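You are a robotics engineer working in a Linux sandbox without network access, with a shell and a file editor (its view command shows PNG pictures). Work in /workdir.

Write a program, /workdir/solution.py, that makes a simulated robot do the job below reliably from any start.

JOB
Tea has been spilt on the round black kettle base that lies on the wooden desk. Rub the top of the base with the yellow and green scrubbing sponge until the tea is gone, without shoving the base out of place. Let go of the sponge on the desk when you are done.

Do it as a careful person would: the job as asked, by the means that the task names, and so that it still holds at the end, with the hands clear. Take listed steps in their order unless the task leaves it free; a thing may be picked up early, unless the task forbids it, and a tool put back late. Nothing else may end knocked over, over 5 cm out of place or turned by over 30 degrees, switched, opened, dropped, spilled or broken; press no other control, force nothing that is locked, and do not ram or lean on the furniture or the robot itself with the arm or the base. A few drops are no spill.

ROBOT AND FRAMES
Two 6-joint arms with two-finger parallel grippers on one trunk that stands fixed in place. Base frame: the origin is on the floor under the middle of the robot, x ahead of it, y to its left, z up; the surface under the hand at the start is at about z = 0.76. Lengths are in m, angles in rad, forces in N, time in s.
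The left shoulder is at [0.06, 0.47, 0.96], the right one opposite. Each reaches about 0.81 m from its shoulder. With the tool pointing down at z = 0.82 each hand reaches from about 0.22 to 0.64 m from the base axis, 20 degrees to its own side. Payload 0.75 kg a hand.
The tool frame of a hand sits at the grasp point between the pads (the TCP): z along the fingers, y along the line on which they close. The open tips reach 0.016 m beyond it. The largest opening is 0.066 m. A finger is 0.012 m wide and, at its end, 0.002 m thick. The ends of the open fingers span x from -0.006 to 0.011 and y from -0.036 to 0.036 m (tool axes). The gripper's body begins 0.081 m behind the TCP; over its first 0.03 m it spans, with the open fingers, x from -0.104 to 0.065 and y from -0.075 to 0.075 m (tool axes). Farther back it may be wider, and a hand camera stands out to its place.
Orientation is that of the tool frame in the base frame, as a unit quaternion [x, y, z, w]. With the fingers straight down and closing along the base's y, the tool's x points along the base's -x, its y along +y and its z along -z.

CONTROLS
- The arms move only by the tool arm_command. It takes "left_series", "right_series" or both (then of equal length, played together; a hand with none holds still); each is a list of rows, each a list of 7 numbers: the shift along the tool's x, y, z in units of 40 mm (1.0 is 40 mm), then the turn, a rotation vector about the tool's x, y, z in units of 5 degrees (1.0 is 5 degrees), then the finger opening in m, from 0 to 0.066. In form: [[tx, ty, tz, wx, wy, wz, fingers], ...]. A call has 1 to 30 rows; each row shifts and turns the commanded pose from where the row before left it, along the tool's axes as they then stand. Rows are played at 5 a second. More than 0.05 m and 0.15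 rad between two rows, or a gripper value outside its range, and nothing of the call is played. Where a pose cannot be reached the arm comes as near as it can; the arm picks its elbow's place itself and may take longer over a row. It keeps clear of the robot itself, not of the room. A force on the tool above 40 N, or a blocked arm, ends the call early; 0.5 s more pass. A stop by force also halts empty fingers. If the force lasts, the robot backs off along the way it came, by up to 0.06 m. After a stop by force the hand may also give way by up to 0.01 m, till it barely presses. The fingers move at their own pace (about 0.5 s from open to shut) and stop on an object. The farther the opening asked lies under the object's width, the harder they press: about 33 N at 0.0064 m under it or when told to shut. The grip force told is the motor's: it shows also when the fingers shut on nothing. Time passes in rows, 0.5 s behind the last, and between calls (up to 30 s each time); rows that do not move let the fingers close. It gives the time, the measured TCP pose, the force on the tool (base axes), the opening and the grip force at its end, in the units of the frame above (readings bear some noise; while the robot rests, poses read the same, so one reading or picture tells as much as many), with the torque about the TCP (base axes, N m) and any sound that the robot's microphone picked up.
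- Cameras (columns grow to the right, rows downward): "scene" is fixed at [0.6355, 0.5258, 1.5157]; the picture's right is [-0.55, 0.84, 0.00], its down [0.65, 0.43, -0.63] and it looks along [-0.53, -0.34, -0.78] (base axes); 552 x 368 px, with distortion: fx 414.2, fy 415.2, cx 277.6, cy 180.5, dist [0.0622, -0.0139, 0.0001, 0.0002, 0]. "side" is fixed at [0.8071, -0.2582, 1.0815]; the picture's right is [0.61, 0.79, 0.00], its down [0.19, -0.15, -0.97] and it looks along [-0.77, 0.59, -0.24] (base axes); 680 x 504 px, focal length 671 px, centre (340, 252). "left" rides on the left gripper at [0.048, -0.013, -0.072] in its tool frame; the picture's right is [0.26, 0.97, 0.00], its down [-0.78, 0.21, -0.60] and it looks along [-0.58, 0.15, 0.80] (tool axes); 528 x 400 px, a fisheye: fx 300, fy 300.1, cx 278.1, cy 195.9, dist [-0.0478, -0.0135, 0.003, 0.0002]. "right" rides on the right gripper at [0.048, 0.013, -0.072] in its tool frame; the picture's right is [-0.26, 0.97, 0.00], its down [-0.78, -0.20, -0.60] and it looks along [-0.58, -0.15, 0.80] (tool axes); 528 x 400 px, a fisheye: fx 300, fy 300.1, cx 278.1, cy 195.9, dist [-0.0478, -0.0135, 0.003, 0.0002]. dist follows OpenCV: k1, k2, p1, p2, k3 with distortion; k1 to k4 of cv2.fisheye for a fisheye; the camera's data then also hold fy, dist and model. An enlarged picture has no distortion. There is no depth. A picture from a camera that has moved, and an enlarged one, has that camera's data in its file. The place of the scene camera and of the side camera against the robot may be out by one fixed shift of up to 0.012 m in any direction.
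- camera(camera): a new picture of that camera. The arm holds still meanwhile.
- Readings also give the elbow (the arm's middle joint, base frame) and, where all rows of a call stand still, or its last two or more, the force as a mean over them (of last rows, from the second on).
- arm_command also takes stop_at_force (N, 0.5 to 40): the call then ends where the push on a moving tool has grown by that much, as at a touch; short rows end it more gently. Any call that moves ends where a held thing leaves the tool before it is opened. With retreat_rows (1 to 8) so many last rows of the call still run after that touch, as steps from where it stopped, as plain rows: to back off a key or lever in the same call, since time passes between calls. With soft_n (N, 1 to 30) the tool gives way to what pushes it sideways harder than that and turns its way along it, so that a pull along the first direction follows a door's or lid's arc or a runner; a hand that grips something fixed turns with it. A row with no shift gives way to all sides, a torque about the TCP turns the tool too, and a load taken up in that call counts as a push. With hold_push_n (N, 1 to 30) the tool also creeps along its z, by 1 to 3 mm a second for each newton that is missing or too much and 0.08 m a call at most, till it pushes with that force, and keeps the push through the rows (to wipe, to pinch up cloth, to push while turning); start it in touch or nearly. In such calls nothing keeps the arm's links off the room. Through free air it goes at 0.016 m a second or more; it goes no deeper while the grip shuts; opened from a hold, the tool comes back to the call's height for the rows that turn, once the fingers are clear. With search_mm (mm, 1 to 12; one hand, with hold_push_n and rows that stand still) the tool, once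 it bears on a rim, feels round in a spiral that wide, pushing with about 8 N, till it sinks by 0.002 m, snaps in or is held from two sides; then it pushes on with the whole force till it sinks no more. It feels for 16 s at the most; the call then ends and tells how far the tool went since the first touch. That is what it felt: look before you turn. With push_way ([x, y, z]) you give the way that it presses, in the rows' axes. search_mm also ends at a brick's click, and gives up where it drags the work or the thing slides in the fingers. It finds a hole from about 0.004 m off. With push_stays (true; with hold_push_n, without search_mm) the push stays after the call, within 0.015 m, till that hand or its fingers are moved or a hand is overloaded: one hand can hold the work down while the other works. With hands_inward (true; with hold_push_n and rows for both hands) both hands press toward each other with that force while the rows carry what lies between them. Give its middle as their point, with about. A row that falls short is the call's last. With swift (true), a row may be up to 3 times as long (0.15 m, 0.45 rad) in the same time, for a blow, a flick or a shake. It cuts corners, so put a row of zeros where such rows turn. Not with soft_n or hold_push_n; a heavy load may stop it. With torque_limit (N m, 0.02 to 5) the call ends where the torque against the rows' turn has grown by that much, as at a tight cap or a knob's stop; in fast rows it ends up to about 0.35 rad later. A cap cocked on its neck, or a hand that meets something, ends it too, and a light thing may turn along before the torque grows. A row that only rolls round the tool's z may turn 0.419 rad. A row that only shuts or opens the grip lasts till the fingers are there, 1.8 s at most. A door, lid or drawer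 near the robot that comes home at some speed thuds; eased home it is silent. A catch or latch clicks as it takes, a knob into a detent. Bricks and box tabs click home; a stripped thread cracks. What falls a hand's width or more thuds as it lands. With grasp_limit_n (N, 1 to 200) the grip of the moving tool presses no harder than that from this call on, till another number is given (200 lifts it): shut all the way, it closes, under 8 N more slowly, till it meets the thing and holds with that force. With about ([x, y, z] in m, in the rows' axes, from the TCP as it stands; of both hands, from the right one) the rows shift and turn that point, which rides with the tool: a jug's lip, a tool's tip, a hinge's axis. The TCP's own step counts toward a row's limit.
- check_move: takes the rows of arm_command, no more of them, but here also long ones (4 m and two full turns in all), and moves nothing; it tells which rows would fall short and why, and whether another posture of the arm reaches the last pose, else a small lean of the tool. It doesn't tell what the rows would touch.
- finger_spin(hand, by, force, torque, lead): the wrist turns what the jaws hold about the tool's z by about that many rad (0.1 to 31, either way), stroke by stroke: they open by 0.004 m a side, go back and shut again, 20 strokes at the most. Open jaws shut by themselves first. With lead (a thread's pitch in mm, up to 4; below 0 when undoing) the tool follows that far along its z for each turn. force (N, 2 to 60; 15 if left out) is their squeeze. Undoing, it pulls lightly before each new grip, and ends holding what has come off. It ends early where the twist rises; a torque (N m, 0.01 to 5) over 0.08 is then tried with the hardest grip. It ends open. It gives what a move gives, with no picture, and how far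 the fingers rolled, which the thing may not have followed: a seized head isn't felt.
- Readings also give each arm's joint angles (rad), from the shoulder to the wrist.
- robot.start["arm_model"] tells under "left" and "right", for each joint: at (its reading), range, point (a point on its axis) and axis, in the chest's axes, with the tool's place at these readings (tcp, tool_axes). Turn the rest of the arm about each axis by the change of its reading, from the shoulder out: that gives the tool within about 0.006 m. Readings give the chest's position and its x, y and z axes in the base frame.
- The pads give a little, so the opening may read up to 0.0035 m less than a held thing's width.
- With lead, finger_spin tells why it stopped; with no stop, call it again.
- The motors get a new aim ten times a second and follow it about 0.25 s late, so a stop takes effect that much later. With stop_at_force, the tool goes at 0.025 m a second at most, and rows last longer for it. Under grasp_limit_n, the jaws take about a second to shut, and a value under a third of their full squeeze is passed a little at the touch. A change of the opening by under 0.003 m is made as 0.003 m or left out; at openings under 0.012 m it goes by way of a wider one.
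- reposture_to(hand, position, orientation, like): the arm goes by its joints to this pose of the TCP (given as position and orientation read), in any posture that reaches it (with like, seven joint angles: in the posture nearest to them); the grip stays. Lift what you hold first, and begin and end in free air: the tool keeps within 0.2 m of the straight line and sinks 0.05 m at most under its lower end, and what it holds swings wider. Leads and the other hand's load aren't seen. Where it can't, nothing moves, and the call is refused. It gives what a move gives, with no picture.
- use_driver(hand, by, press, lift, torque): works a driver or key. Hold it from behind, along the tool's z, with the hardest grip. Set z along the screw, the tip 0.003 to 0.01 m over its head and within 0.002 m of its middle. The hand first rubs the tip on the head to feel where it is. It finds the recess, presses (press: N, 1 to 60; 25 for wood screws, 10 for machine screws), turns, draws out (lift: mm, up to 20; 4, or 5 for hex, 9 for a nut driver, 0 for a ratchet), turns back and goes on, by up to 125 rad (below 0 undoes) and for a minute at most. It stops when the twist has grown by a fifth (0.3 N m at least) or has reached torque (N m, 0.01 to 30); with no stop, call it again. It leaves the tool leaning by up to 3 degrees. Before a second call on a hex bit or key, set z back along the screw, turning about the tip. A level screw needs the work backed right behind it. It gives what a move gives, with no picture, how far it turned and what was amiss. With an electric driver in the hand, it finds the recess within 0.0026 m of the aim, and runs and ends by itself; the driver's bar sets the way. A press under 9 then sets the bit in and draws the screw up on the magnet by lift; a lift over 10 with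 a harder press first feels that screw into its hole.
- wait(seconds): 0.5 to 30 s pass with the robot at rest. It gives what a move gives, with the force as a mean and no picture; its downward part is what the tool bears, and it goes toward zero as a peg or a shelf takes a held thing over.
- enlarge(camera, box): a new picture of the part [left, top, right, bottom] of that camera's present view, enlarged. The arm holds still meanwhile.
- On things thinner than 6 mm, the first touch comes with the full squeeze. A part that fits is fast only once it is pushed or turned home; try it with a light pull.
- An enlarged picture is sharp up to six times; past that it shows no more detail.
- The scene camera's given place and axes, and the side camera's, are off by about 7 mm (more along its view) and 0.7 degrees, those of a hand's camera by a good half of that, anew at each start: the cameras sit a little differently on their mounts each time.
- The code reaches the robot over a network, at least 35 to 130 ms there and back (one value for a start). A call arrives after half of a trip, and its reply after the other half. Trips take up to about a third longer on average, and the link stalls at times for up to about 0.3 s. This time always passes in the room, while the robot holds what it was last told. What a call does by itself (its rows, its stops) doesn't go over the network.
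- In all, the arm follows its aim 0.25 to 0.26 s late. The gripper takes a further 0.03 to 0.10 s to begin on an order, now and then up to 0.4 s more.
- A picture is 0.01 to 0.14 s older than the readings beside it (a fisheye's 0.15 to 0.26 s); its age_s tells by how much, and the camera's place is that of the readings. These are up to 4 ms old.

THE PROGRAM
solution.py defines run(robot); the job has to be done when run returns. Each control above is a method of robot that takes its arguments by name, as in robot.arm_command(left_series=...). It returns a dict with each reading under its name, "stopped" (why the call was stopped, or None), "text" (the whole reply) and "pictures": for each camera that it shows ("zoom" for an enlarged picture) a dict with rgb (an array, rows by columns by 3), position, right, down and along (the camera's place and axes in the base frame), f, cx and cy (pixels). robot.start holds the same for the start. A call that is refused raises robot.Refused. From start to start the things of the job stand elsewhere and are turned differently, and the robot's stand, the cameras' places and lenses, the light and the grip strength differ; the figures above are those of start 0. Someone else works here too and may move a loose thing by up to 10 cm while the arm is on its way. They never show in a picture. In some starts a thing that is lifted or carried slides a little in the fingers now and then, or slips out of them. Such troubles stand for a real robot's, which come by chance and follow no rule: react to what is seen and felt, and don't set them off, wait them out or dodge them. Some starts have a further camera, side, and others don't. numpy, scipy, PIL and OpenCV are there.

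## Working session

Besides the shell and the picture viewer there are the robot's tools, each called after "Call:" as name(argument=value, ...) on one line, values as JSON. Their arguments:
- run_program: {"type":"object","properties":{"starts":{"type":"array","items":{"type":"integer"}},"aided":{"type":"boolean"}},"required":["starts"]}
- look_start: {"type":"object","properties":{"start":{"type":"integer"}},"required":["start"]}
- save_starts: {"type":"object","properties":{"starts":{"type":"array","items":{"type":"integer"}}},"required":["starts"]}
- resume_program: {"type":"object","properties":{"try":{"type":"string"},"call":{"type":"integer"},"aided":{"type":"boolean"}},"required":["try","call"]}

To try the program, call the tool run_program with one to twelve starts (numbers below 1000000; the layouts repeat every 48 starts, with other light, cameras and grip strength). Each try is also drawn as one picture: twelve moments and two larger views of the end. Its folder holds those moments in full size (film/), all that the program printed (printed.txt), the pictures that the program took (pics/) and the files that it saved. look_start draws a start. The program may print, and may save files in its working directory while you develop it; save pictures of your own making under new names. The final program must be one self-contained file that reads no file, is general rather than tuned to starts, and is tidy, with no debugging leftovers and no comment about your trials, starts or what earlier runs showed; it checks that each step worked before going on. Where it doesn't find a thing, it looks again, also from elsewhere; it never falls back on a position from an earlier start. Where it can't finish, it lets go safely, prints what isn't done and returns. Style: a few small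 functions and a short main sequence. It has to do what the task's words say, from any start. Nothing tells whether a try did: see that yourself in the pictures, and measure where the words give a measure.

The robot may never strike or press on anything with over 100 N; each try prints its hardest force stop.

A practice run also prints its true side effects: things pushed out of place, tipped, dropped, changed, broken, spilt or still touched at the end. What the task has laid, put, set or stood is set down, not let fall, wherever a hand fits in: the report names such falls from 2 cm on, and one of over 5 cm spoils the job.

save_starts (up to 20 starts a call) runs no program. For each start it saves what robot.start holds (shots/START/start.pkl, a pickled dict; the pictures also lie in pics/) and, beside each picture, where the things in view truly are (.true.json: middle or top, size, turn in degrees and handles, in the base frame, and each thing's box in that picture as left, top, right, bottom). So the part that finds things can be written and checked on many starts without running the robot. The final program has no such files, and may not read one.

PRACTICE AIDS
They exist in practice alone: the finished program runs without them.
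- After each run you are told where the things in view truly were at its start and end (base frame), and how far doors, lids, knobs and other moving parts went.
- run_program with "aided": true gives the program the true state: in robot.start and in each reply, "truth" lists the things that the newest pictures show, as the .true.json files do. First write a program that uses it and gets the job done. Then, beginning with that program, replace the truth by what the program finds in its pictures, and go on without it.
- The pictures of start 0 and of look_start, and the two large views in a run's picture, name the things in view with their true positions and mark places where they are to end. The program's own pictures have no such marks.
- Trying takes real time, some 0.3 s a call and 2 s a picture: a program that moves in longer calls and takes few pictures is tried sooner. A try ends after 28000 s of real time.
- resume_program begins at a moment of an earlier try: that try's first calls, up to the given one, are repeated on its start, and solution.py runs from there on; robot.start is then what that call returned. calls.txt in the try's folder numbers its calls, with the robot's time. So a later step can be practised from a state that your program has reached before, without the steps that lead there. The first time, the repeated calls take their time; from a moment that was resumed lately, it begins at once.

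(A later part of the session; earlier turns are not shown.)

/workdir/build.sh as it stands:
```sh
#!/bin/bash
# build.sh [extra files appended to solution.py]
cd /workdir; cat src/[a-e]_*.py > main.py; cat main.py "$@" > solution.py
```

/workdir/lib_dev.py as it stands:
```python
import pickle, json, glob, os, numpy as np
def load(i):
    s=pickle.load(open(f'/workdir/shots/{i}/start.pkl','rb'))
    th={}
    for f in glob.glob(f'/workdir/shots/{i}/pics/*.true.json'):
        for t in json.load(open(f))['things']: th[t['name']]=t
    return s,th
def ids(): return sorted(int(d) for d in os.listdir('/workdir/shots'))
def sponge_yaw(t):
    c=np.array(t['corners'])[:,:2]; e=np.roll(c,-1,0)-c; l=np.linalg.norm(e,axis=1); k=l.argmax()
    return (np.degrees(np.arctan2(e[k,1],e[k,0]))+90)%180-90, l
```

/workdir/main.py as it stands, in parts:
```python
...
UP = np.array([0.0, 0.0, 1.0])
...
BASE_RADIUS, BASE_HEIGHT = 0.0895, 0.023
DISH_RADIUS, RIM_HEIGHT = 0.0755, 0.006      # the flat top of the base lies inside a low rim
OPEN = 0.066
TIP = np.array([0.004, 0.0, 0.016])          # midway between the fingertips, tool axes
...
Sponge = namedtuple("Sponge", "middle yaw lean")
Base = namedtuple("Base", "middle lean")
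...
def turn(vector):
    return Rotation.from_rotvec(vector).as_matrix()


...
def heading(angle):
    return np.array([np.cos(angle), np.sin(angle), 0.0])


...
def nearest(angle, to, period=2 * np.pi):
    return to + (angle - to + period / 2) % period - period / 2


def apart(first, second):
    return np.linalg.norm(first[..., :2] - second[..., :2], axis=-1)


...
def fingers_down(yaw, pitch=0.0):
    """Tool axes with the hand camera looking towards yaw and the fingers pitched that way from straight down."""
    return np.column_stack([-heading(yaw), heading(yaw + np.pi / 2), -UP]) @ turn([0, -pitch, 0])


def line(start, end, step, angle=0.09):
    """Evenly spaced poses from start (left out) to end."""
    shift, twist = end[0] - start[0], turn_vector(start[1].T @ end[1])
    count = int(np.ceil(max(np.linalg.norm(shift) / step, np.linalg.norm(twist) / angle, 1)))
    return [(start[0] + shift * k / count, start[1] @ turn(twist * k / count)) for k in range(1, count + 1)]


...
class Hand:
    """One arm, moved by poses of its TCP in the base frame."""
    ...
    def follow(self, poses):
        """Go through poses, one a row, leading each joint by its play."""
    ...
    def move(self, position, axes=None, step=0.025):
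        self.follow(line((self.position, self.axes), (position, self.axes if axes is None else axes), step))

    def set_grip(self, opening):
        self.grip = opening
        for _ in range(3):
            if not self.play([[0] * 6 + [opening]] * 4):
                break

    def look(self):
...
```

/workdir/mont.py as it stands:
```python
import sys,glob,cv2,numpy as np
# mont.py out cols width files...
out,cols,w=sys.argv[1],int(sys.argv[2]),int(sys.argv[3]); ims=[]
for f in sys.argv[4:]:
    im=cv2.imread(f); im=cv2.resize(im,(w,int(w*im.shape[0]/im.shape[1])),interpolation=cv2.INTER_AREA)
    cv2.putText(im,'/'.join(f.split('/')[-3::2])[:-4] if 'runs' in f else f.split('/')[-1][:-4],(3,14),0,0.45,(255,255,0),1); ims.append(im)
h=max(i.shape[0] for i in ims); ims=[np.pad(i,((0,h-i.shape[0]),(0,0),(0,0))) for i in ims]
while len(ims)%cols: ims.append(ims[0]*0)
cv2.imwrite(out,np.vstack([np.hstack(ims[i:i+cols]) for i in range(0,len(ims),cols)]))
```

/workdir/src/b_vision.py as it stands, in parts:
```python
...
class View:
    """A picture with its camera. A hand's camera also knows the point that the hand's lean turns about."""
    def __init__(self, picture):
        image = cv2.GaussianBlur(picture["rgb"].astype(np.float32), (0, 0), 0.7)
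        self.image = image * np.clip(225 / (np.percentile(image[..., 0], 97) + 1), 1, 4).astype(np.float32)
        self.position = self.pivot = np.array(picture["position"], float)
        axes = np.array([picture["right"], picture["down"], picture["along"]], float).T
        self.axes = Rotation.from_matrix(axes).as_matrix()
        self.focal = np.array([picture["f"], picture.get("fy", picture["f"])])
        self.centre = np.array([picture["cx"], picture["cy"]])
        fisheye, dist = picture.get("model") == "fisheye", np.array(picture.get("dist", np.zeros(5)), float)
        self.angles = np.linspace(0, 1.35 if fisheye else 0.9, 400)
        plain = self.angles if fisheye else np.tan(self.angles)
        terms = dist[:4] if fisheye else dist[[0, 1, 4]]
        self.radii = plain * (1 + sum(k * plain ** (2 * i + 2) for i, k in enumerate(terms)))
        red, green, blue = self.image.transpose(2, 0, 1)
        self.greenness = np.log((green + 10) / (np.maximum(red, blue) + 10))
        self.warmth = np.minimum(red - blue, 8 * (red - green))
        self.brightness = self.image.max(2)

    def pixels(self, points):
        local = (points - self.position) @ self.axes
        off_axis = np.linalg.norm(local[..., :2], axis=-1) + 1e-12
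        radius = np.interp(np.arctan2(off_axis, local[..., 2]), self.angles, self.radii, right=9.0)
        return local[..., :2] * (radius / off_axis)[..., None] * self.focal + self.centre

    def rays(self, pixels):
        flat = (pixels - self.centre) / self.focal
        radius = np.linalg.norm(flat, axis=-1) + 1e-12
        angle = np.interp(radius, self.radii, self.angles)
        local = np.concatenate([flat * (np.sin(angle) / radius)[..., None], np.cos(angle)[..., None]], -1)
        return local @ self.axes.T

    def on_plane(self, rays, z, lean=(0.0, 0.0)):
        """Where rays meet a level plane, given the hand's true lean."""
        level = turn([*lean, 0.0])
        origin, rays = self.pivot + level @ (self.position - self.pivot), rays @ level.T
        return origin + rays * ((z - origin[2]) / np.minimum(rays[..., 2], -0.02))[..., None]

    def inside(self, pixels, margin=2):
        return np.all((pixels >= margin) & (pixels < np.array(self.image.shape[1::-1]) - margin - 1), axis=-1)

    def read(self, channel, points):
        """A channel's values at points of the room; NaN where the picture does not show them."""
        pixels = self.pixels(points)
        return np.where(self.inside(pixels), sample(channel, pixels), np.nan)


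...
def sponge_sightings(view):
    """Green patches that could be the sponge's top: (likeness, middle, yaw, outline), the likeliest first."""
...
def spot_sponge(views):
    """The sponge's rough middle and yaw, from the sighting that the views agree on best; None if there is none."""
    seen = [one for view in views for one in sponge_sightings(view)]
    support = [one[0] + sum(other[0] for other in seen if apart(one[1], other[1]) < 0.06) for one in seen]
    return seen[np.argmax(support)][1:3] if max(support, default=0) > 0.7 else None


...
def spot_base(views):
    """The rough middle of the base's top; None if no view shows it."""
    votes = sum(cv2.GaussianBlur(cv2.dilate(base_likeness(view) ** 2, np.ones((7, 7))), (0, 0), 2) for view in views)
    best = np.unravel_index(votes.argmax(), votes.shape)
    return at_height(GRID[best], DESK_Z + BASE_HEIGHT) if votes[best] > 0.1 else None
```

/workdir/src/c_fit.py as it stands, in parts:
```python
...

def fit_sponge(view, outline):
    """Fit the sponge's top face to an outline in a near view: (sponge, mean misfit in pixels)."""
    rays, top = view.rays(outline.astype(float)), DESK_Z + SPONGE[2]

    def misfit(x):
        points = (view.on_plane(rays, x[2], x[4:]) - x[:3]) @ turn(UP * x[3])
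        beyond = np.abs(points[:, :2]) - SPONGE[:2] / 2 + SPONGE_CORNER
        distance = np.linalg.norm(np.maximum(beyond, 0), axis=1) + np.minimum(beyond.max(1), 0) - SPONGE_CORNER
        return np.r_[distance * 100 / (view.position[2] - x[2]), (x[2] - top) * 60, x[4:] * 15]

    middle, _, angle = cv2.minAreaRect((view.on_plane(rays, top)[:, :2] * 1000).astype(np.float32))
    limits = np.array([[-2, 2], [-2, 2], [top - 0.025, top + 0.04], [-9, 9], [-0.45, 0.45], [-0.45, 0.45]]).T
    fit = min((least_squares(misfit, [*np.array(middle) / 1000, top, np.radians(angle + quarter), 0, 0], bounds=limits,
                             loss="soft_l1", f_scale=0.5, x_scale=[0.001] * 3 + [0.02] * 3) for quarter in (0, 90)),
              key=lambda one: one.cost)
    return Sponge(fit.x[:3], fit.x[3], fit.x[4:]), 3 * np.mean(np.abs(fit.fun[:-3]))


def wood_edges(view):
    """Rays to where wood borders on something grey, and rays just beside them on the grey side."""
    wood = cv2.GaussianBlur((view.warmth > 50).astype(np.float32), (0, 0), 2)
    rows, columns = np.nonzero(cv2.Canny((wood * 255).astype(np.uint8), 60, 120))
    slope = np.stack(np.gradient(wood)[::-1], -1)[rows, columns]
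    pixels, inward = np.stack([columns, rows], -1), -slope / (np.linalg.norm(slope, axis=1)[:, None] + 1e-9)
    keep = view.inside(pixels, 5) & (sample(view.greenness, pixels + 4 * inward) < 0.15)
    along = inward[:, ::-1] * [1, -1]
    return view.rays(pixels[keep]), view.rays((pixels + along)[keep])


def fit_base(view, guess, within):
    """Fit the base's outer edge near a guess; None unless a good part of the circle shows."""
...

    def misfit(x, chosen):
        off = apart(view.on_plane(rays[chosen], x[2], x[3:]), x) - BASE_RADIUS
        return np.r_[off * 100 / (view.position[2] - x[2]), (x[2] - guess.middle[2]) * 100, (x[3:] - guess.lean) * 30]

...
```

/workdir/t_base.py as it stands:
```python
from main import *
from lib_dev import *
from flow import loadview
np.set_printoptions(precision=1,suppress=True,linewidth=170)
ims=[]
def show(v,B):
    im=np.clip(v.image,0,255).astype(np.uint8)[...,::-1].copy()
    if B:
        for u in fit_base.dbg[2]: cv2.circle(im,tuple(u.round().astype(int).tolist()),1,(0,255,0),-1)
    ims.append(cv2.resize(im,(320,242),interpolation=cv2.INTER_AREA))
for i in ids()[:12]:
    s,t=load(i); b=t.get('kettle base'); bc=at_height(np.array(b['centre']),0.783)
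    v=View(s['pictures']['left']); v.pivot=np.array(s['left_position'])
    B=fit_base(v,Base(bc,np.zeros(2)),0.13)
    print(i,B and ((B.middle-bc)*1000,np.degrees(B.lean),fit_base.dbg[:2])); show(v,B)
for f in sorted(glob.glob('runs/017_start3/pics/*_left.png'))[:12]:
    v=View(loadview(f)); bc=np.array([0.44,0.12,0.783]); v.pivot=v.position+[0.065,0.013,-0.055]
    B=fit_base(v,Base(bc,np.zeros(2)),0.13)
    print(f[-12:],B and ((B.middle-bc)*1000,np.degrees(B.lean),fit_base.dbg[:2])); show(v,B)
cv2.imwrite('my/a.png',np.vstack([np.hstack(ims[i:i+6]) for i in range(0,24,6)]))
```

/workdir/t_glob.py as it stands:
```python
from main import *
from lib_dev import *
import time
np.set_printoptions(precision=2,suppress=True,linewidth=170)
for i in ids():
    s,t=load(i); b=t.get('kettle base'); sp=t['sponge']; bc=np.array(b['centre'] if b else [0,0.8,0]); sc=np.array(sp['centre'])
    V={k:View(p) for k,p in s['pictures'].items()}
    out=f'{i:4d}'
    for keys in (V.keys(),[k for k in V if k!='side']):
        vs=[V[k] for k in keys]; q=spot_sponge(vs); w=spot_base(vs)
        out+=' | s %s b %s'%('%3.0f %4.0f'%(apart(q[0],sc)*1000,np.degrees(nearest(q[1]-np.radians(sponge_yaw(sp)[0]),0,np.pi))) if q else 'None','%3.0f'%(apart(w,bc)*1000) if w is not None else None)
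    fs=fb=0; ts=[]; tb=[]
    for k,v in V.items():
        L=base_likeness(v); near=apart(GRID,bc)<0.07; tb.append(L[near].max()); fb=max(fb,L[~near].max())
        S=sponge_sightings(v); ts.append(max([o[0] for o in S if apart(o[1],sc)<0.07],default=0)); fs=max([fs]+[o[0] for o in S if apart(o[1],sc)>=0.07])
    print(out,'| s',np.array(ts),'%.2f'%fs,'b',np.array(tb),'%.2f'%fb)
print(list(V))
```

View /workdir/my/a.png

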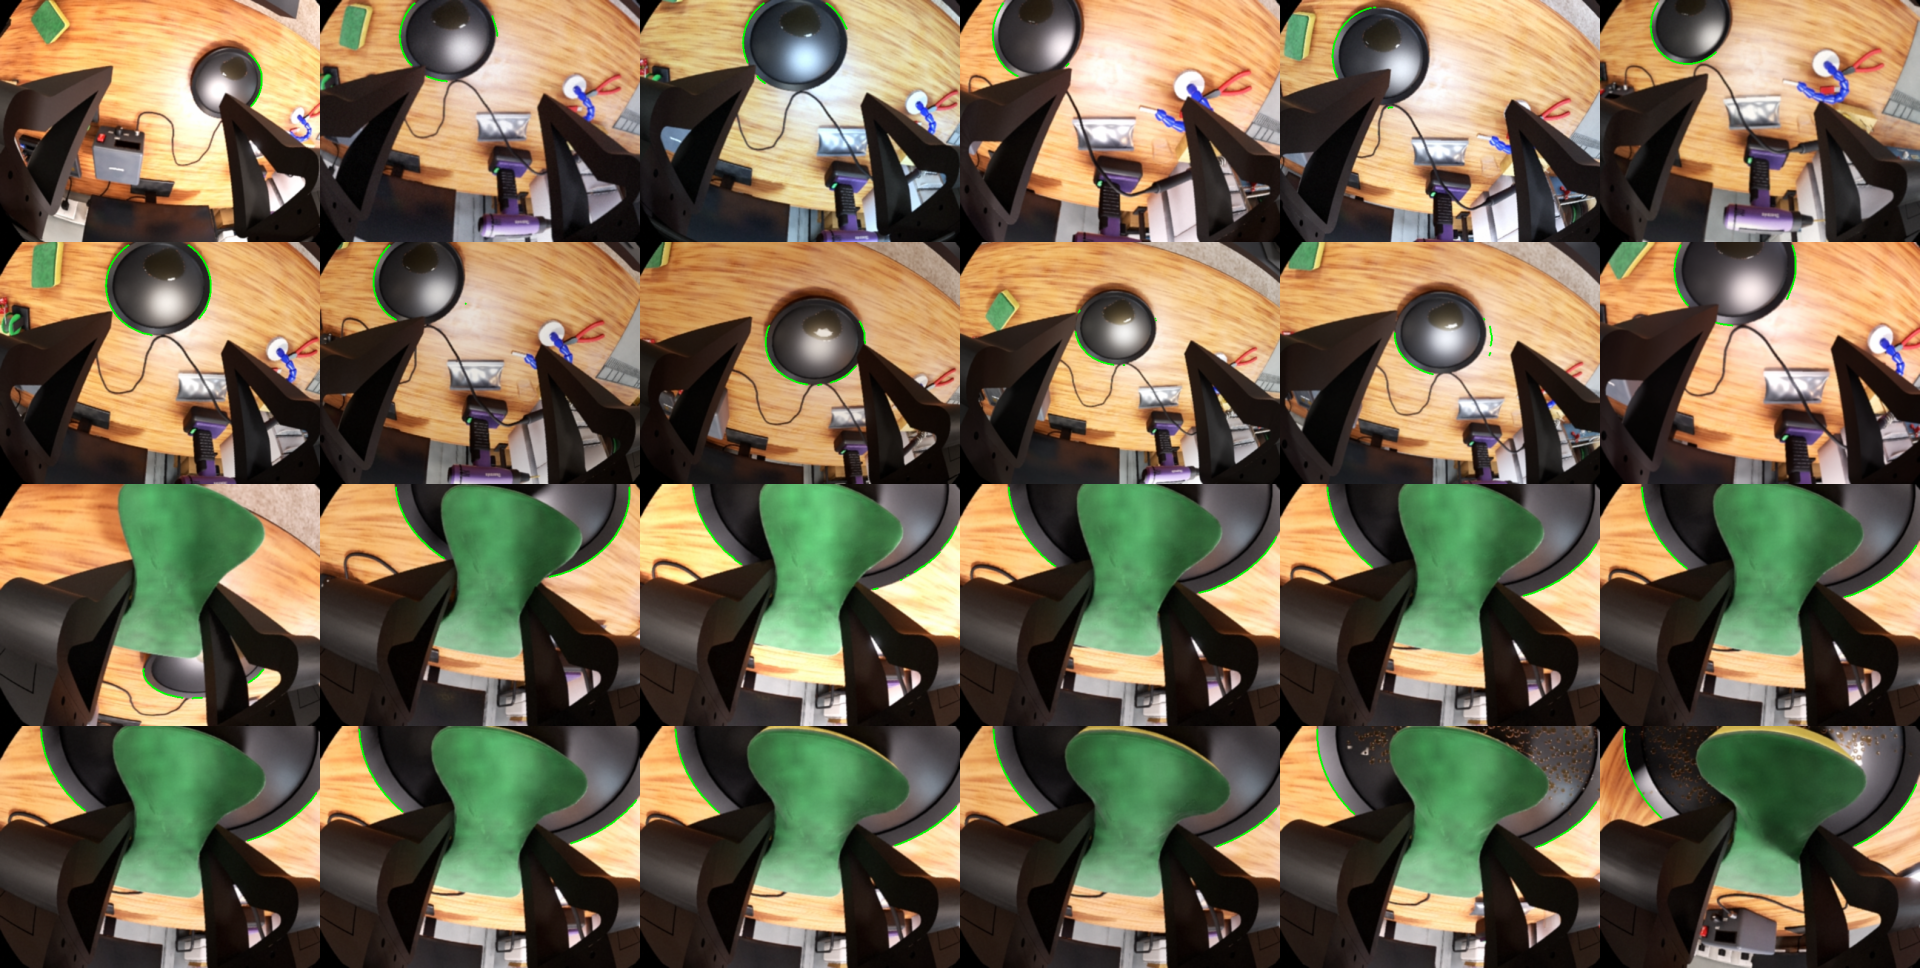

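```bash
cd /workdir && python3 - <<'E'
s=open('src/b_vision.py').read()
s=s.replace("self.warmth = np.minimum(red - blue, 8 * (red - green))","self.warmth = np.minimum(red - blue, 8 * (red - green)) + 3 * np.maximum(red - 205, 0)")
open('src/b_vision.py','w').write(s)
s=open('src/c_fit.py').read()
s=s.replace('''def fit_sponge(view''','''def fit_edge(misfit, start, expected, spread):
    """Find the values that bring an edge's misfit (pixels) down, heedless of outliers and near what is expected."""
    def residuals(x):
        off = misfit(x)
        return np.r_[off / np.sqrt(1 + np.abs(off)) * 20 / np.sqrt(len(off)), (x - expected) / spread]

    return least_squares(residuals, start, x_scale=np.minimum(spread, 0.05))


def fit_sponge(view''')
a=s.index("        return np.r_[distance * 100"); b=s.index("def wood_edges")
s=s[:a]+'''        return distance * view.focal[0] / np.linalg.norm(view.position - x[:3])

    middle, _, angle = cv2.minAreaRect((view.on_plane(rays, top)[:, :2] * 1000).astype(np.float32))
    starts = [np.array([*np.array(middle) / 1000, top, np.radians(angle + quarter), 0, 0]) for quarter in (0, 90)]
    spread = np.array([0.05, 0.05, 0.006, 1.0, 0.06, 0.06])
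    x = min((fit_edge(misfit, start, start, spread) for start in starts), key=lambda fit: fit.cost).x
    return Sponge(x[:3], x[3], x[4:]), np.mean(np.abs(misfit(x)))


'''+s[b:]
a=s.index("    def misfit(x, chosen)")
s=s[:a]+'''    def misfit(x):
        off = apart(view.on_plane(rays[chosen], x[2], x[3:]), x) - BASE_RADIUS
        return off * view.focal[0] / np.linalg.norm(view.position - x[:3])

    expected, spread = x, np.array([0.05, 0.05, 0.005, 0.03, 0.03])
    for slack in (0.015, 0.006, 0.003):
        outward = view.on_plane(rays, x[2], x[3:]) - x[:3]
        radius = np.linalg.norm(outward, axis=1)
        chosen = (np.abs(radius - BASE_RADIUS) < slack) & (np.sum(outward * inward, 1) < -0.95 * radius)
        if np.sum(sectors[chosen].sum(0) >= 3) < 8:
            return None
        x = fit_edge(misfit, x, expected, spread).x
    fit_base.dbg = (np.sum(sectors[chosen].sum(0) >= 3), np.mean(np.abs(misfit(x))), view.pixels(view.position + rays[chosen]))
    return Base(x[:3], x[3:])


'''
open('src/c_fit.py','w').write(s)
E
./build.sh && python3 t_base.py 2>&1 | sed 's/np.int64//;s/np.float64//;s/array//g' | cut -c1-62; python3 t_glob.py | cut -c1-50 | awk '{printf "%s:%s/%s ",$1,$7,$13} END{print ""}'
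cat > hooks.py <<'E'


# ---- development hooks
np.set_printoptions(precision=4, suppress=True, linewidth=170)
LAST = {}
def _wrap_robot(robot):
    class R:
        start = robot.start; Refused = robot.Refused
        def __getattr__(self, name):
            f = getattr(robot, name)
            def g(**k):
                r = f(**k)
                for t in r.get('truth') or []: LAST[t['name']] = t
                if 't' in r: LAST['t'] = r['t']; LAST['reply'] = r
                if r.get('stopped'): print('   STOP', r['stopped'][:110])
                for key in r:
                    if 'reach' in key: print('   REACH', key[:100])
                return r
            return g
    for t in robot.start.get('truth') or []: LAST[t['name']] = t
    return R()
def mm(v): return (np.asarray(v) * 1000).round().astype(int).tolist()
def deg(v): return np.degrees(v).round(1).tolist()
def tru():
    s, b = LAST.get('sponge'), LAST.get('kettle base')
    return f"S{s and mm(s['centre'] + [s['top_z']])} B{b and (mm(b['centre'][:2]), b['yaw'])}"
def st(h, tag=''): print(f"{str(tag):7s} t{LAST.get('t', 0):.0f}", mm(h.position), h.squeeze, tru())
def zoom(robot, cam, P, r=0.07):
    if cam not in zoom.c: zoom.c[cam] = View(robot.camera(camera=cam)['pictures'][cam])
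    v = zoom.c[cam]; P = np.array(P, float)
    u = v.pixels(P); k = r / np.linalg.norm(v.position - P) * v.focal[0]; H, W = v.image.shape[:2]
    box = [int(max(0, u[0] - k * 1.3)), int(max(0, u[1] - k)), int(min(W, u[0] + k * 1.3)), int(min(H, u[1] + k))]
    if box[2] - box[0] > 20 and box[3] - box[1] > 20: return robot.enlarge(camera=cam, box=box)
zoom.c = {}
def resume(robot, side='left', grip=OPEN):
    robot.start.setdefault('pictures', {})
    if side not in robot.start['pictures']: robot.start['pictures'].update(robot.camera(camera=side)['pictures'])
    a = Hand(robot, side); a.grip = grip; return a
E
cat > x1.py <<'E'
def measure_sponge(hand, near):
    view = hand.look()
    outline = min((o for o in sponge_sightings(view)), key=lambda o: apart(o[1], near.middle))[3]
    fingers = cv2.dilate((hand.brightest < 70).astype(np.uint8), np.ones((7, 7), np.uint8))
    outline = outline[view.inside(outline, 3) & (fingers[outline[:, 1], outline[:, 0]] == 0)][::3]
    s, e = fit_sponge(view, outline)
    print('   sponge', mm(s.middle), deg(s.yaw), deg(s.lean), round(e, 2), 'shift', mm(hand.shift))
    return s._replace(yaw=nearest(s.yaw, near.yaw, np.pi))
def grasp_pose(s, roll, side, depth, along):
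    f, l = heading(s.yaw), heading(s.yaw + np.pi / 2)
    true = turn(f * roll) @ fingers_down(s.yaw)
    tip = s.middle + f * along + l * (side - OPEN / 2) - UP * depth
    return tip - true @ (TIP + [0, -OPEN / 2, 0]), turn([*s.lean, 0]).T @ true
def pick(a, s, along):
    a.move(*grasp_pose(s, 0, 0, -0.07, 0)); s = measure_sponge(a, s)
    for i in range(2):
        a.move(*grasp_pose(s, 0.21, -0.005, -0.014, 0), step=0.02); s = measure_sponge(a, s)
    P = lambda *k: grasp_pose(s, *k, along); r = 0.21
    a.follow(line((a.position, a.axes), P(r, -0.005, -0.012), 0.008) + line(P(r, -0.005, -0.012), P(r, -0.005, 0.006), 0.006) + [P(r, -0.005, 0.006)] + line(P(r, -0.005, 0.006), P(r, 0.004, 0.006), 0.004)
             + [P(r * (1 - k / 5), 0.004 + 0.001 * k, 0.006) for k in range(1, 6)] + line(P(0, 0.009, 0.006), P(0, 0.011, 0.02), 0.005))
    a.look(); st(a, 'in'); a.set_grip(0.035); a.look(); st(a, 'grip')
    return s
def run(robot):
    robot = _wrap_robot(robot)
    a, b = Hand(robot, 'left'), Hand(robot, 'right')
    views = [View(p) for p in robot.start['pictures'].values()]
    m, yaw = spot_sponge(views); B = Base(spot_base(views), np.zeros(2))
    b.move(np.array([0.28, -0.36, 1.05]), step=0.04)
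    for dz, back in ((0.18, 0.06), (0.12, 0.05)):
        y = a.outward(B.middle) * 0.5
        a.move(B.middle - heading(y) * back + UP * dz, fingers_down(y), step=0.04); v = a.look()
        B = fit_base(v, B, 0.13); print('base', mm(B.middle), deg(B.lean), fit_base.dbg[:2], tru())
    s = pick(a, Sponge(m, nearest(yaw, a.outward(m), np.pi), np.zeros(2)), 0.026)
    a.move(a.position + UP * 0.04, step=0.01); a.look(); st(a, 'up')
    END = np.array([0.004 + 0.026 + 0.044, 0, 0.028])
    def P(al, r, dz):
        R = turn([*B.lean, 0]).T @ fingers_down(al, 0.22); return B.middle - heading(al) * r + UP * (dz - RIM_HEIGHT) - R @ END, R
    a.move(*P(0, 0.03, 0.025)); v = a.look(); B = fit_base(v, B, 0.13); print('base', mm(B.middle), deg(B.lean), fit_base.dbg[:2], tru())
    zoom(robot, 'side', B.middle, 0.09)
    for dz in (0.012, 0.009, 0.006, 0.003, 0, -0.003, -0.006, -0.009):
        a.move(*P(0, 0.03, dz), step=0.006); v = a.look(); st(a, dz); b2 = fit_base(v, B, 0.05); print('     ', b2 and (mm(b2.middle), deg(b2.lean)))
        zoom(robot, 'side', B.middle, 0.09)
E
./build.sh hooks.py x1.py
```

```text
0 (([-16.7,  -9.1,  -6.7]), ([0.9, 4.5]), ((17), (0.3828431654
1 (([-7.3, -5.3,  4.1]), ([ 0.9, -2.5]), ((24), (0.37505422227
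2 (([0.4, 0.9, 0.9]), ([-2.4,  0.3]), ((18), (0.45054344010955
3 (([-10.5,   3.7,  -3.2]), ([2. , 0.6]), ((12), (0.4330808104
4 (([-18.5,  -6.7,   6.7]), ([1.4, 2. ]), ((17), (0.3753379016
5 (([ 1.5,  1.7, -3.6]), ([1.1, 0.9]), ((17), (0.3569510157612
6 (([-1.1, -6.4,  1.4]), ([-3.6,  1.4]), ((28), (0.37347980842
7 (([-7. , -8.9,  6.6]), ([2.5, 0. ]), ((17), (0.3973964384814
8 (([ 2.3, -8.5, -4. ]), ([-1.1,  1.3]), ((21), (0.40514729207
9 (([-6.3, -0.8, -1.8]), ([-1.2,  1.9]), ((19), (0.41571730171
10 (([-12.6,  -6.9,   3.7]), ([-0.3,  3. ]), ((18), (0.3963546
11 (([-0.2,  3.8,  0.5]), ([-0.4,  0. ]), ((19), (0.3837915153
028_left.png (([-1.6, -4.2, -1.7]), ([0.3, 0.1]), ((15), (0.74
030_left.png (([ 0.9, -0.5, -1.2]), ([-0.7,  0.1]), ((16), (0.
032_left.png (([ 0.9,  0.7, -2.3]), ([-0.1, -1.3]), ((13), (0.
035_left.png (([-2.7,  1.1, -0.6]), ([0.6, 0.1]), ((13), (0.69
037_left.png (([-3.3,  1.8, -1.4]), ([ 0.6, -0. ]), ((14), (0.
039_left.png (([-2. ,  1.7, -0.8]), ([ 0.5, -0.3]), ((13), (0.
041_left.png (([-1. ,  1.3, -1. ]), ([ 0.5, -0.6]), ((13), (0.
043_left.png (([-1.7,  1.9, -0.7]), ([ 0.8, -0.5]), ((12), (0.
045_left.png (([-3.4,  3.3, -0.2]), ([1.3, 0.1]), ((12), (0.79
048_left.png (([-2.3,  1.9, -0.9]), ([ 0.7, -0.3]), ((10), (0.
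050_left.png (([-59.7,   0.5,  -1.4]), ([ 0.1, -1.7]), ((11), 
055_left.png (([-47.6,  34.6,  -0.4]), ([-0. , -1.3]), ((12), 
0:18/25 1:5/7 2:7/7 3:21/18 4:0/5 5:10/10 6:11/18 7:15/25 8:10/10 9:5/5 10:11/14 11:5/7 12:11/11 13:10/10 14:16/16 15:15/22 16:11/0 17:10/10 18:7/0 19:5/11 20:7/11 21:15/15 22:5/5 23:10/18 24:11/18 25:5/0 26:11/16 27:7/11 28:0/7 29:21/16 30:7/7 31:11/11 32:5/11 33:16/16 34:11/14 35:7/11 36:11/11 37:5/5 38:7/5 39:5/0 40:5/5 41:0/0 42:7/7 43:5/5 44:7/11 45:34/34 46:81/81 47:10/0 48:14/18 49:5/7 96:7/7 97:11/11 144:21/21 1000:5/5 1001:5/5 5002:5/7 5003:5/5 5004:18/21 ['scene',:/ 
```

Call:
run_program(starts=[3], aided=true)

```text
start 3: the program ran to its end; ended at 32 s after 46 calls; force stops 0; side effects: sponge is still touched; picture: runs/018_start3/film.png
truly, at the start (base frame, m): sponge middle [0.29, 0.03, 0.776]; gooseneck holder middle [0.493, 0.389, 0.801], turned -90.0 degrees; soldering iron middle [0.591, 0.463, 0.869], turned -6.0 degrees; kettle base middle [0.44, 0.12, 0.771], turned -90.0 degrees; usb stick middle [0.534, 0.449, 0.764], turned 110.0 degrees; parts bag middle [0.635, 0.29, 0.77], turned -75.0 degrees; iron cord middle [0.604, 0.127, 0.795]; small measuring cup middle [0.625, 0.415, 0.785], turned -90.0 degrees; needle-nose pliers middle [0.456, 0.498, 0.765], turned -140.0 degrees; cordless drill trigger middle [0.74, 0.357, 0.935], slid to -0.0 (shut 0.0, open 0.008); screwdriver middle [0.667, 0.506, 1.055], turned -90.0 degrees; cordless drill middle [0.74, 0.334, 0.885], turned 180.0 degrees; soldering station power switch middle [0.61, -0.154, 0.819], turned to -12.0 degrees (shut -12.0, open 12.0); drill chuck middle [0.74, 0.427, 0.982], turned to -0.0 degrees (shut 0.0, open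 360.0); soldering station heat dial middle [0.606, -0.116, 0.788], turned to 0.0 degrees (shut 0.0, open 180.0); solder reel middle [0.562, -0.21, 0.796], turned -90.0 degrees
truly, at the end (base frame, m): sponge middle [0.449, 0.119, 0.797]; kettle base middle [0.44, 0.12, 0.771], turned -90.0 degrees; iron cord middle [0.604, 0.127, 0.795]; parts bag middle [0.635, 0.29, 0.77], turned -75.0 degrees; soldering station heat dial middle [0.606, -0.116, 0.788], turned to 0.0 degrees (shut 0.0, open 180.0); gooseneck holder middle [0.493, 0.389, 0.801], turned -90.0 degrees; soldering station power switch middle [0.61, -0.154, 0.819], turned to -12.0 degrees (shut -12.0, open 12.0); soldering station middle [0.673, -0.11, 0.805], turned -90.0 degrees; usb stick middle [0.534, 0.449, 0.764], turned 110.0 degrees; soldering iron middle [0.591, 0.463, 0.869], turned -6.0 degrees; cordless drill middle [0.74, 0.334, 0.885], turned 180.0 degrees; solder reel middle [0.562, -0.21, 0.796], turned -90.0 degrees; flux brush middle [0.515, -0.51, 0.769], turned -90.0 degrees; needle-nose pliers middle [0.456, 0.498, 0.765], turned -140.0 degrees; lithium cell middle [0.548, -0.431, 0.769], turned -85.0 degrees; driver board middle [0.555, -0.31, 0.764], turned -82.0 degrees
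truly, parts that move: cordless drill trigger slides from 0 (shut) to 8 (open) mm: -0 at the start, -0 to -0 on the way, -0 at the end; soldering station power switch turns from -12 (shut) to 12 (open) degrees: -12 at the start, -12 to -12 on the way, -12 at the end; drill chuck turns from 0 (shut) to 360 (open) degrees: -0 at the start, -0 to -0 on the way, -0 at the end; soldering station heat dial turns from 0 (shut) to 180 (open) degrees: 0 at the start, 0 to 0 on the way, 0 at the end
base [434, 112, 783] [-0.3, -0.2] (np.int64(23), np.float64(0.5478944943825621)) S[290, 30, 776, 792] B([440, 120], -90.0)
base [440, 117, 781] [-0.1, -0.8] (np.int64(27), np.float64(0.5466860643643426)) S[290, 30, 776, 792] B([440, 120], -90.0)
   sponge [287, 28, 792] 179.5 [-1.0, -0.6] 0.52 shift [-1, 2, 1]
   sponge [289, 29, 789] 178.5 [-1.1, -0.0] 0.5 shift [-1, 2, 1]
   sponge [288, 30, 790] 178.0 [-0.8, -0.1] 0.52 shift [-1, 2, 1]
in      t15 [318, 41, 785] 0.0 S[288, 38, 776, 792] B([440, 120], -90.0)
   STOP stopped in row 2 (left hand): the held thing left the tool; the commanded pose is now the measured one
grip    t18 [318, 41, 784] 8.8 S[288, 39, 776, 793] B([440, 120], -90.0)
up      t20 [317, 42, 820] 8.2 S[288, 40, 809, 827] B([440, 120], -90.0)
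base [440, 122, 783] [-0.2, 0.6] (np.int64(15), np.float64(0.507511600922003)) S[450, 113, 828, 855] B([440, 120], -90.0)
0.012   t24 [474, 122, 831] 8.1 S[448, 118, 814, 842] B([440, 120], -90.0)
      ([438, 121, 783], [-0.3, 0.3])
0.009   t25 [476, 121, 832] 8.3 S[450, 117, 815, 843] B([440, 120], -90.0)
      ([439, 121, 783], [-0.3, 0.1])
0.006   t26 [477, 120, 829] 7.7 S[451, 116, 812, 840] B([440, 120], -90.0)
      ([440, 121, 782], [-0.1, -0.4])
0.003   t27 [474, 122, 823] 8.4 S[448, 119, 805, 833] B([440, 120], -90.0)
      ([439, 122, 780], [-0.3, -0.7])
0       t28 [476, 120, 822] 8.5 S[450, 117, 805, 833] B([440, 120], -90.0)
      ([440, 122, 783], [0.2, -0.4])
-0.003  t30 [475, 123, 817] 8.4 S[449, 119, 801, 827] B([440, 120], -90.0)
      ([438, 124, 781], [0.6, 0.0])
-0.006  t31 [476, 121, 818] 8.8 S[450, 117, 802, 828] B([440, 120], -90.0)
      ([438, 122, 783], [0.5, 0.3])
-0.009  t32 [476, 122, 812] 8.0 S[449, 119, 797, 821] B([440, 120], -90.0)
      ([438, 124, 781], [0.3, -0.2])
```

```bash
cd /workdir && python3 mont.py my/a.png 6 320 $(ls runs/018_start3/pics/*.png | grep -v -e /000_ -e _side -e _scene | sed -n '1,2p;5,10p;11,12p;15,26p')
```

```text
(no output)
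```

View /workdir/my/a.png

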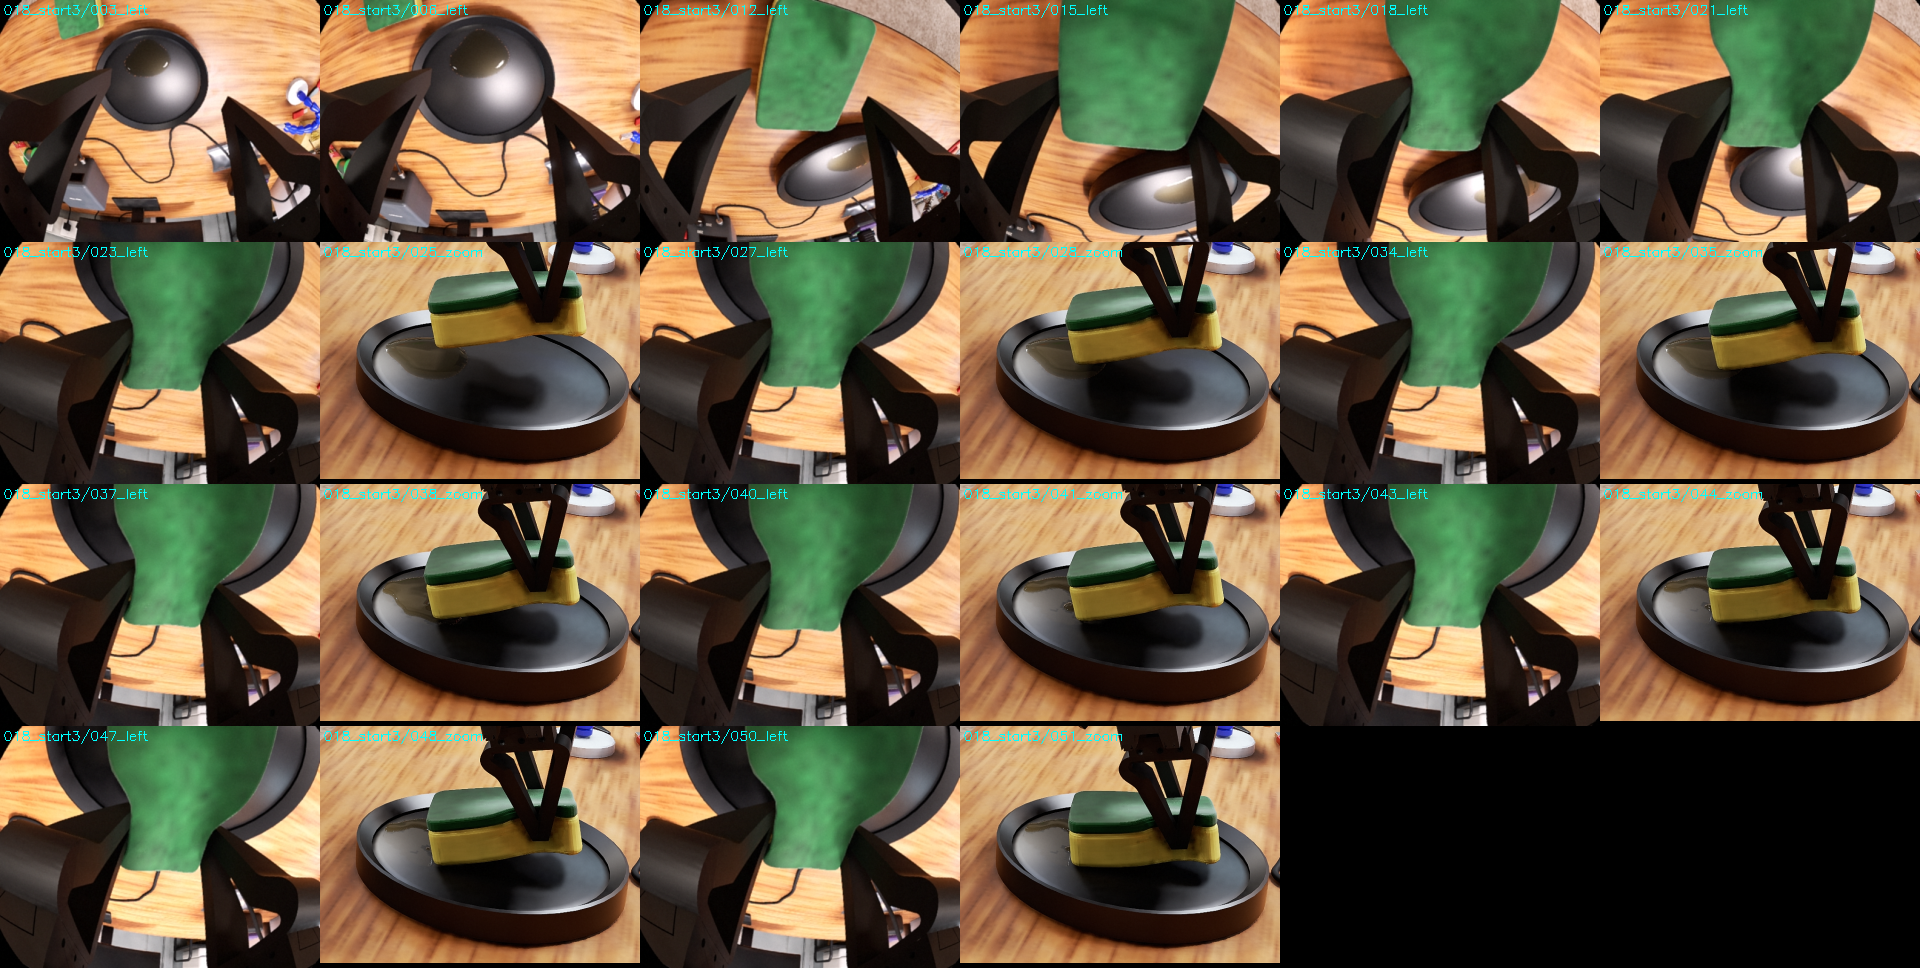

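```bash
cd /workdir && tail -n 4 runs/018_start3/calls.txt; cat > x2.py <<'E'
def run(robot):
    robot = _wrap_robot(robot)
    a = resume(robot, grip=0.035); a.shift = np.array([-.001, .002, .001]); a.squeeze = 8
    B = Base(np.array([0.440, 0.122, 0.783]), np.radians([-0.2, 0.6]))
    END = np.array([0.004 + 0.026 + 0.044, 0, 0.028])
    def P(al, r, dz):
        R = turn([*B.lean, 0]).T @ fingers_down(al, 0.22); return B.middle - heading(al) * r + UP * (dz - RIM_HEIGHT) - R @ END, R
    def stroke(al, r0, r1, dz):
        a.follow([P(al, r, dz) for r in np.linspace(r0, r1, int(abs(r1 - r0) / 0.005) + 1)]); a.look(); st(a, f'{dz} r{r1}'); print('      err', mm(a.position - P(al, r1, dz)[0]))
    stroke(0, 0.03, 0.066, -0.005); stroke(0, 0.066, 0.0, -0.005); zoom(robot, 'side', B.middle, 0.09)
    stroke(-0.5, 0, 0.066, -0.005); stroke(-0.5, 0.066, 0.0, -0.005); zoom(robot, 'side', B.middle, 0.09)
    for dz in (-0.008, -0.011, -0.014, -0.017):
        stroke(0, 0.0, 0.055, dz); stroke(0, 0.055, 0.0, dz)
    a.move(a.position + UP * 0.04); zoom(robot, 'side', B.middle, 0.09)
E
./build.sh hooks.py x2.py
```

```text
43 30.9 s enlarge
44 31.9 s arm_command
45 32.0 s camera
46 32.1 s enlarge
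```

Call:
resume_program(try="018_start3", call=38, aided=true)

```text
start 3: the program ran to its end; ended at 71 s after 30 calls; force stops 0; side effects: sponge is still touched; picture: runs/019_start3/film.png
truly, at the start (base frame, m): sponge middle [0.29, 0.03, 0.776]; gooseneck holder middle [0.493, 0.389, 0.801], turned -90.0 degrees; soldering iron middle [0.591, 0.463, 0.869], turned -6.0 degrees; kettle base middle [0.44, 0.12, 0.771], turned -90.0 degrees; usb stick middle [0.534, 0.449, 0.764], turned 110.0 degrees; parts bag middle [0.635, 0.29, 0.77], turned -75.0 degrees; iron cord middle [0.604, 0.127, 0.795]; small measuring cup middle [0.625, 0.415, 0.785], turned -90.0 degrees; needle-nose pliers middle [0.456, 0.498, 0.765], turned -140.0 degrees; cordless drill trigger middle [0.74, 0.357, 0.935], slid to -0.0 (shut 0.0, open 0.008); screwdriver middle [0.667, 0.506, 1.055], turned -90.0 degrees; cordless drill middle [0.74, 0.334, 0.885], turned 180.0 degrees; soldering station power switch middle [0.61, -0.154, 0.819], turned to -12.0 degrees (shut -12.0, open 12.0); drill chuck middle [0.74, 0.427, 0.982], turned to -0.0 degrees (shut 0.0, open 360.0); soldering station heat dial middle [0.606, -0.116, 0.788], turned to 0.0 degrees (shut 0.0, open 180.0); solder reel middle [0.562, -0.21, 0.796], turned -90.0 degrees
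truly, at the end (base frame, m): sponge middle [0.477, 0.117, 0.826]; kettle base middle [0.44, 0.12, 0.771], turned -90.0 degrees; iron cord middle [0.604, 0.127, 0.795]; parts bag middle [0.635, 0.29, 0.77], turned -75.0 degrees; soldering station heat dial middle [0.606, -0.116, 0.788], turned to 0.0 degrees (shut 0.0, open 180.0); soldering station middle [0.673, -0.11, 0.805], turned -90.0 degrees; gooseneck holder middle [0.493, 0.389, 0.801], turned -90.0 degrees; cordless drill middle [0.74, 0.334, 0.885], turned 180.0 degrees; soldering iron middle [0.591, 0.463, 0.869], turned -6.0 degrees; usb stick middle [0.534, 0.449, 0.764], turned 110.0 degrees; flux brush middle [0.515, -0.51, 0.769], turned -90.0 degrees; small monitor middle [0.865, 0.005, 0.92], turned -90.0 degrees; lithium cell middle [0.548, -0.431, 0.769], turned -85.0 degrees; driver board middle [0.555, -0.31, 0.764], turned -82.0 degrees; needle-nose pliers middle [0.456, 0.498, 0.765], turned -140.0 degrees; test cradle clamp middle [0.6, -0.543, 0.847], turned to 105.0 degrees (shut 0.0, open 105.0)
truly, parts that move: cordless drill trigger slides from 0 (shut) to 8 (open) mm: -0 at the start, -0 to -0 on the way, -0 at the end; soldering station power switch turns from -12 (shut) to 12 (open) degrees: -12 at the start, -12 to -12 on the way, -12 at the end; drill chuck turns from 0 (shut) to 360 (open) degrees: -0 at the start, -0 to -0 on the way, -0 at the end; soldering station heat dial turns from 0 (shut) to 180 (open) degrees: 0 at the start, 0 to 0 on the way, 0 at the end; test cradle clamp turns from 0 (shut) to 105 (open) degrees: 105 at the start, 105 to 105 on the way, 105 at the end
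-0.005 r0.066 t32 [439, 128, 808] 8.5 S[413, 124, 795, 817] B([440, 120], -90.0)
      err [-1, 6, -8]
-0.005 r0.0 t36 [503, 120, 815] 7.7 S[477, 116, 800, 825] B([440, 120], -90.0)
      err [-2, -2, -1]
-0.005 r0.066 t40 [440, 124, 817] 8.0 S[417, 133, 801, 827] B([440, 120], -90.0)
      err [1, 2, 1]
-0.005 r0.0 t44 [498, 92, 815] 8.5 S[473, 101, 800, 825] B([440, 120], -90.0)
      err [0, 1, -1]
-0.008 r0.055 t47 [451, 121, 816] 8.8 S[425, 119, 800, 826] B([440, 120], -90.0)
      err [0, -1, 3]
-0.008 r0.0 t51 [505, 119, 813] 8.2 S[478, 116, 798, 823] B([440, 120], -90.0)
      err [-1, -3, 0]
-0.011 r0.055 t54 [452, 124, 811] 8.3 S[426, 121, 797, 821] B([440, 120], -90.0)
      err [1, 3, 1]
-0.011 r0.0 t57 [503, 120, 810] 8.1 S[476, 116, 797, 820] B([440, 120], -90.0)
      err [-3, -2, 0]
-0.014 r0.055 t60 [454, 124, 808] 8.3 S[428, 121, 795, 818] B([440, 120], -90.0)
      err [3, 2, 1]
-0.014 r0.0 t63 [502, 119, 804] 8.4 S[474, 116, 794, 814] B([440, 120], -90.0)
      err [-3, -3, -3]
-0.017 r0.055 t66 [454, 124, 807] 8.2 S[428, 121, 795, 817] B([440, 120], -90.0)
      err [3, 3, 3]
-0.017 r0.0 t70 [501, 119, 804] 8.5 S[473, 115, 793, 814] B([440, 120], -90.0)
      err [-4, -3, 0]
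```

```bash
cd /workdir && python3 mont.py my/a.png 3 560 $(ls runs/019_start3/pics/*zoom.png | tail -n 3)
```

```text
(no output)
```

View /workdir/my/a.png

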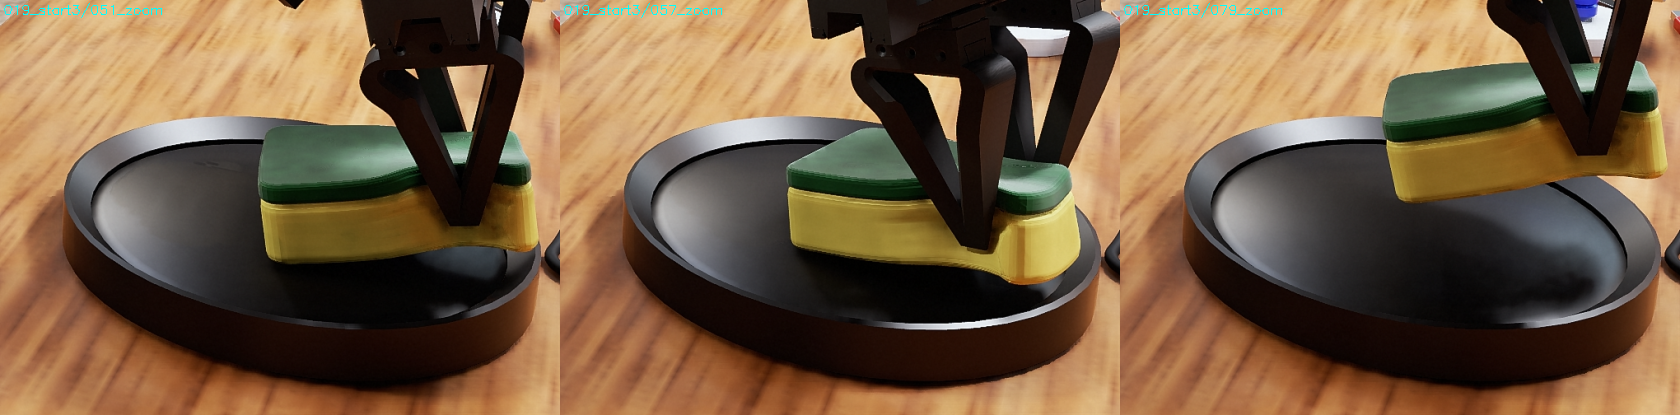

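```bash
cd /workdir && python3 - <<'E'
s=open('x1.py').read(); s=s[:s.index('def run')].replace("print('   sponge'","0 and print('   sponge'").replace("a.look(); st(a, 'in'); a.set_grip(0.035); a.look(); st(a, 'grip')","st(a, 'in'); a.set_grip(0.035)")
s+='''
def run(robot):
    robot = _wrap_robot(robot)
    a = resume(robot, grip=0.035); a.shift = np.array([-.001, .002, .001]); a.squeeze = 8
    s = Sponge(np.array([0.29, 0.0, 0.79]), 0.0, np.radians([-0.8, -0.1]))
    for k, (fwd, pitch) in enumerate([(0, 0), (0.03, 0), (0.0, 0.4), (0.0, -0.4), (0.03, 0.4), (0, 0)]):
        s = s._replace(middle=np.array([0.29, 0.0, 0.79]), yaw=0.0)
        p, R = grasp_pose(s, 0, 0, 0.02, 0.026)
        a.move(p + UP * 0.03, R); a.move(p - UP * 0.001, R, step=0.008); a.set_grip(OPEN); st(a, f'open {fwd} {pitch}')
        tip = p + R @ TIP; R2 = R @ turn([0, -pitch, 0])
        a.follow([(tip + (heading(0) * fwd + UP * 0.026) * u - R @ turn([0, -pitch * u, 0]) @ TIP, R @ turn([0, -pitch * u, 0])) for u in np.linspace(0.125, 1, 8)])
        a.look(); st(a, ' out'); zoom(robot, 'side', s.middle, 0.08)
        if k < 5:
            s = pick(a, s, 0.026); a.move(a.position + UP * 0.03, step=0.01)
'''
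open('x2.py','w').write(s)
E
./build.sh hooks.py x2.py; tail -n 3 runs/019_start3/calls.txt
```

```text
66 69.7 s camera
67 70.8 s arm_command
68 70.9 s enlarge
```

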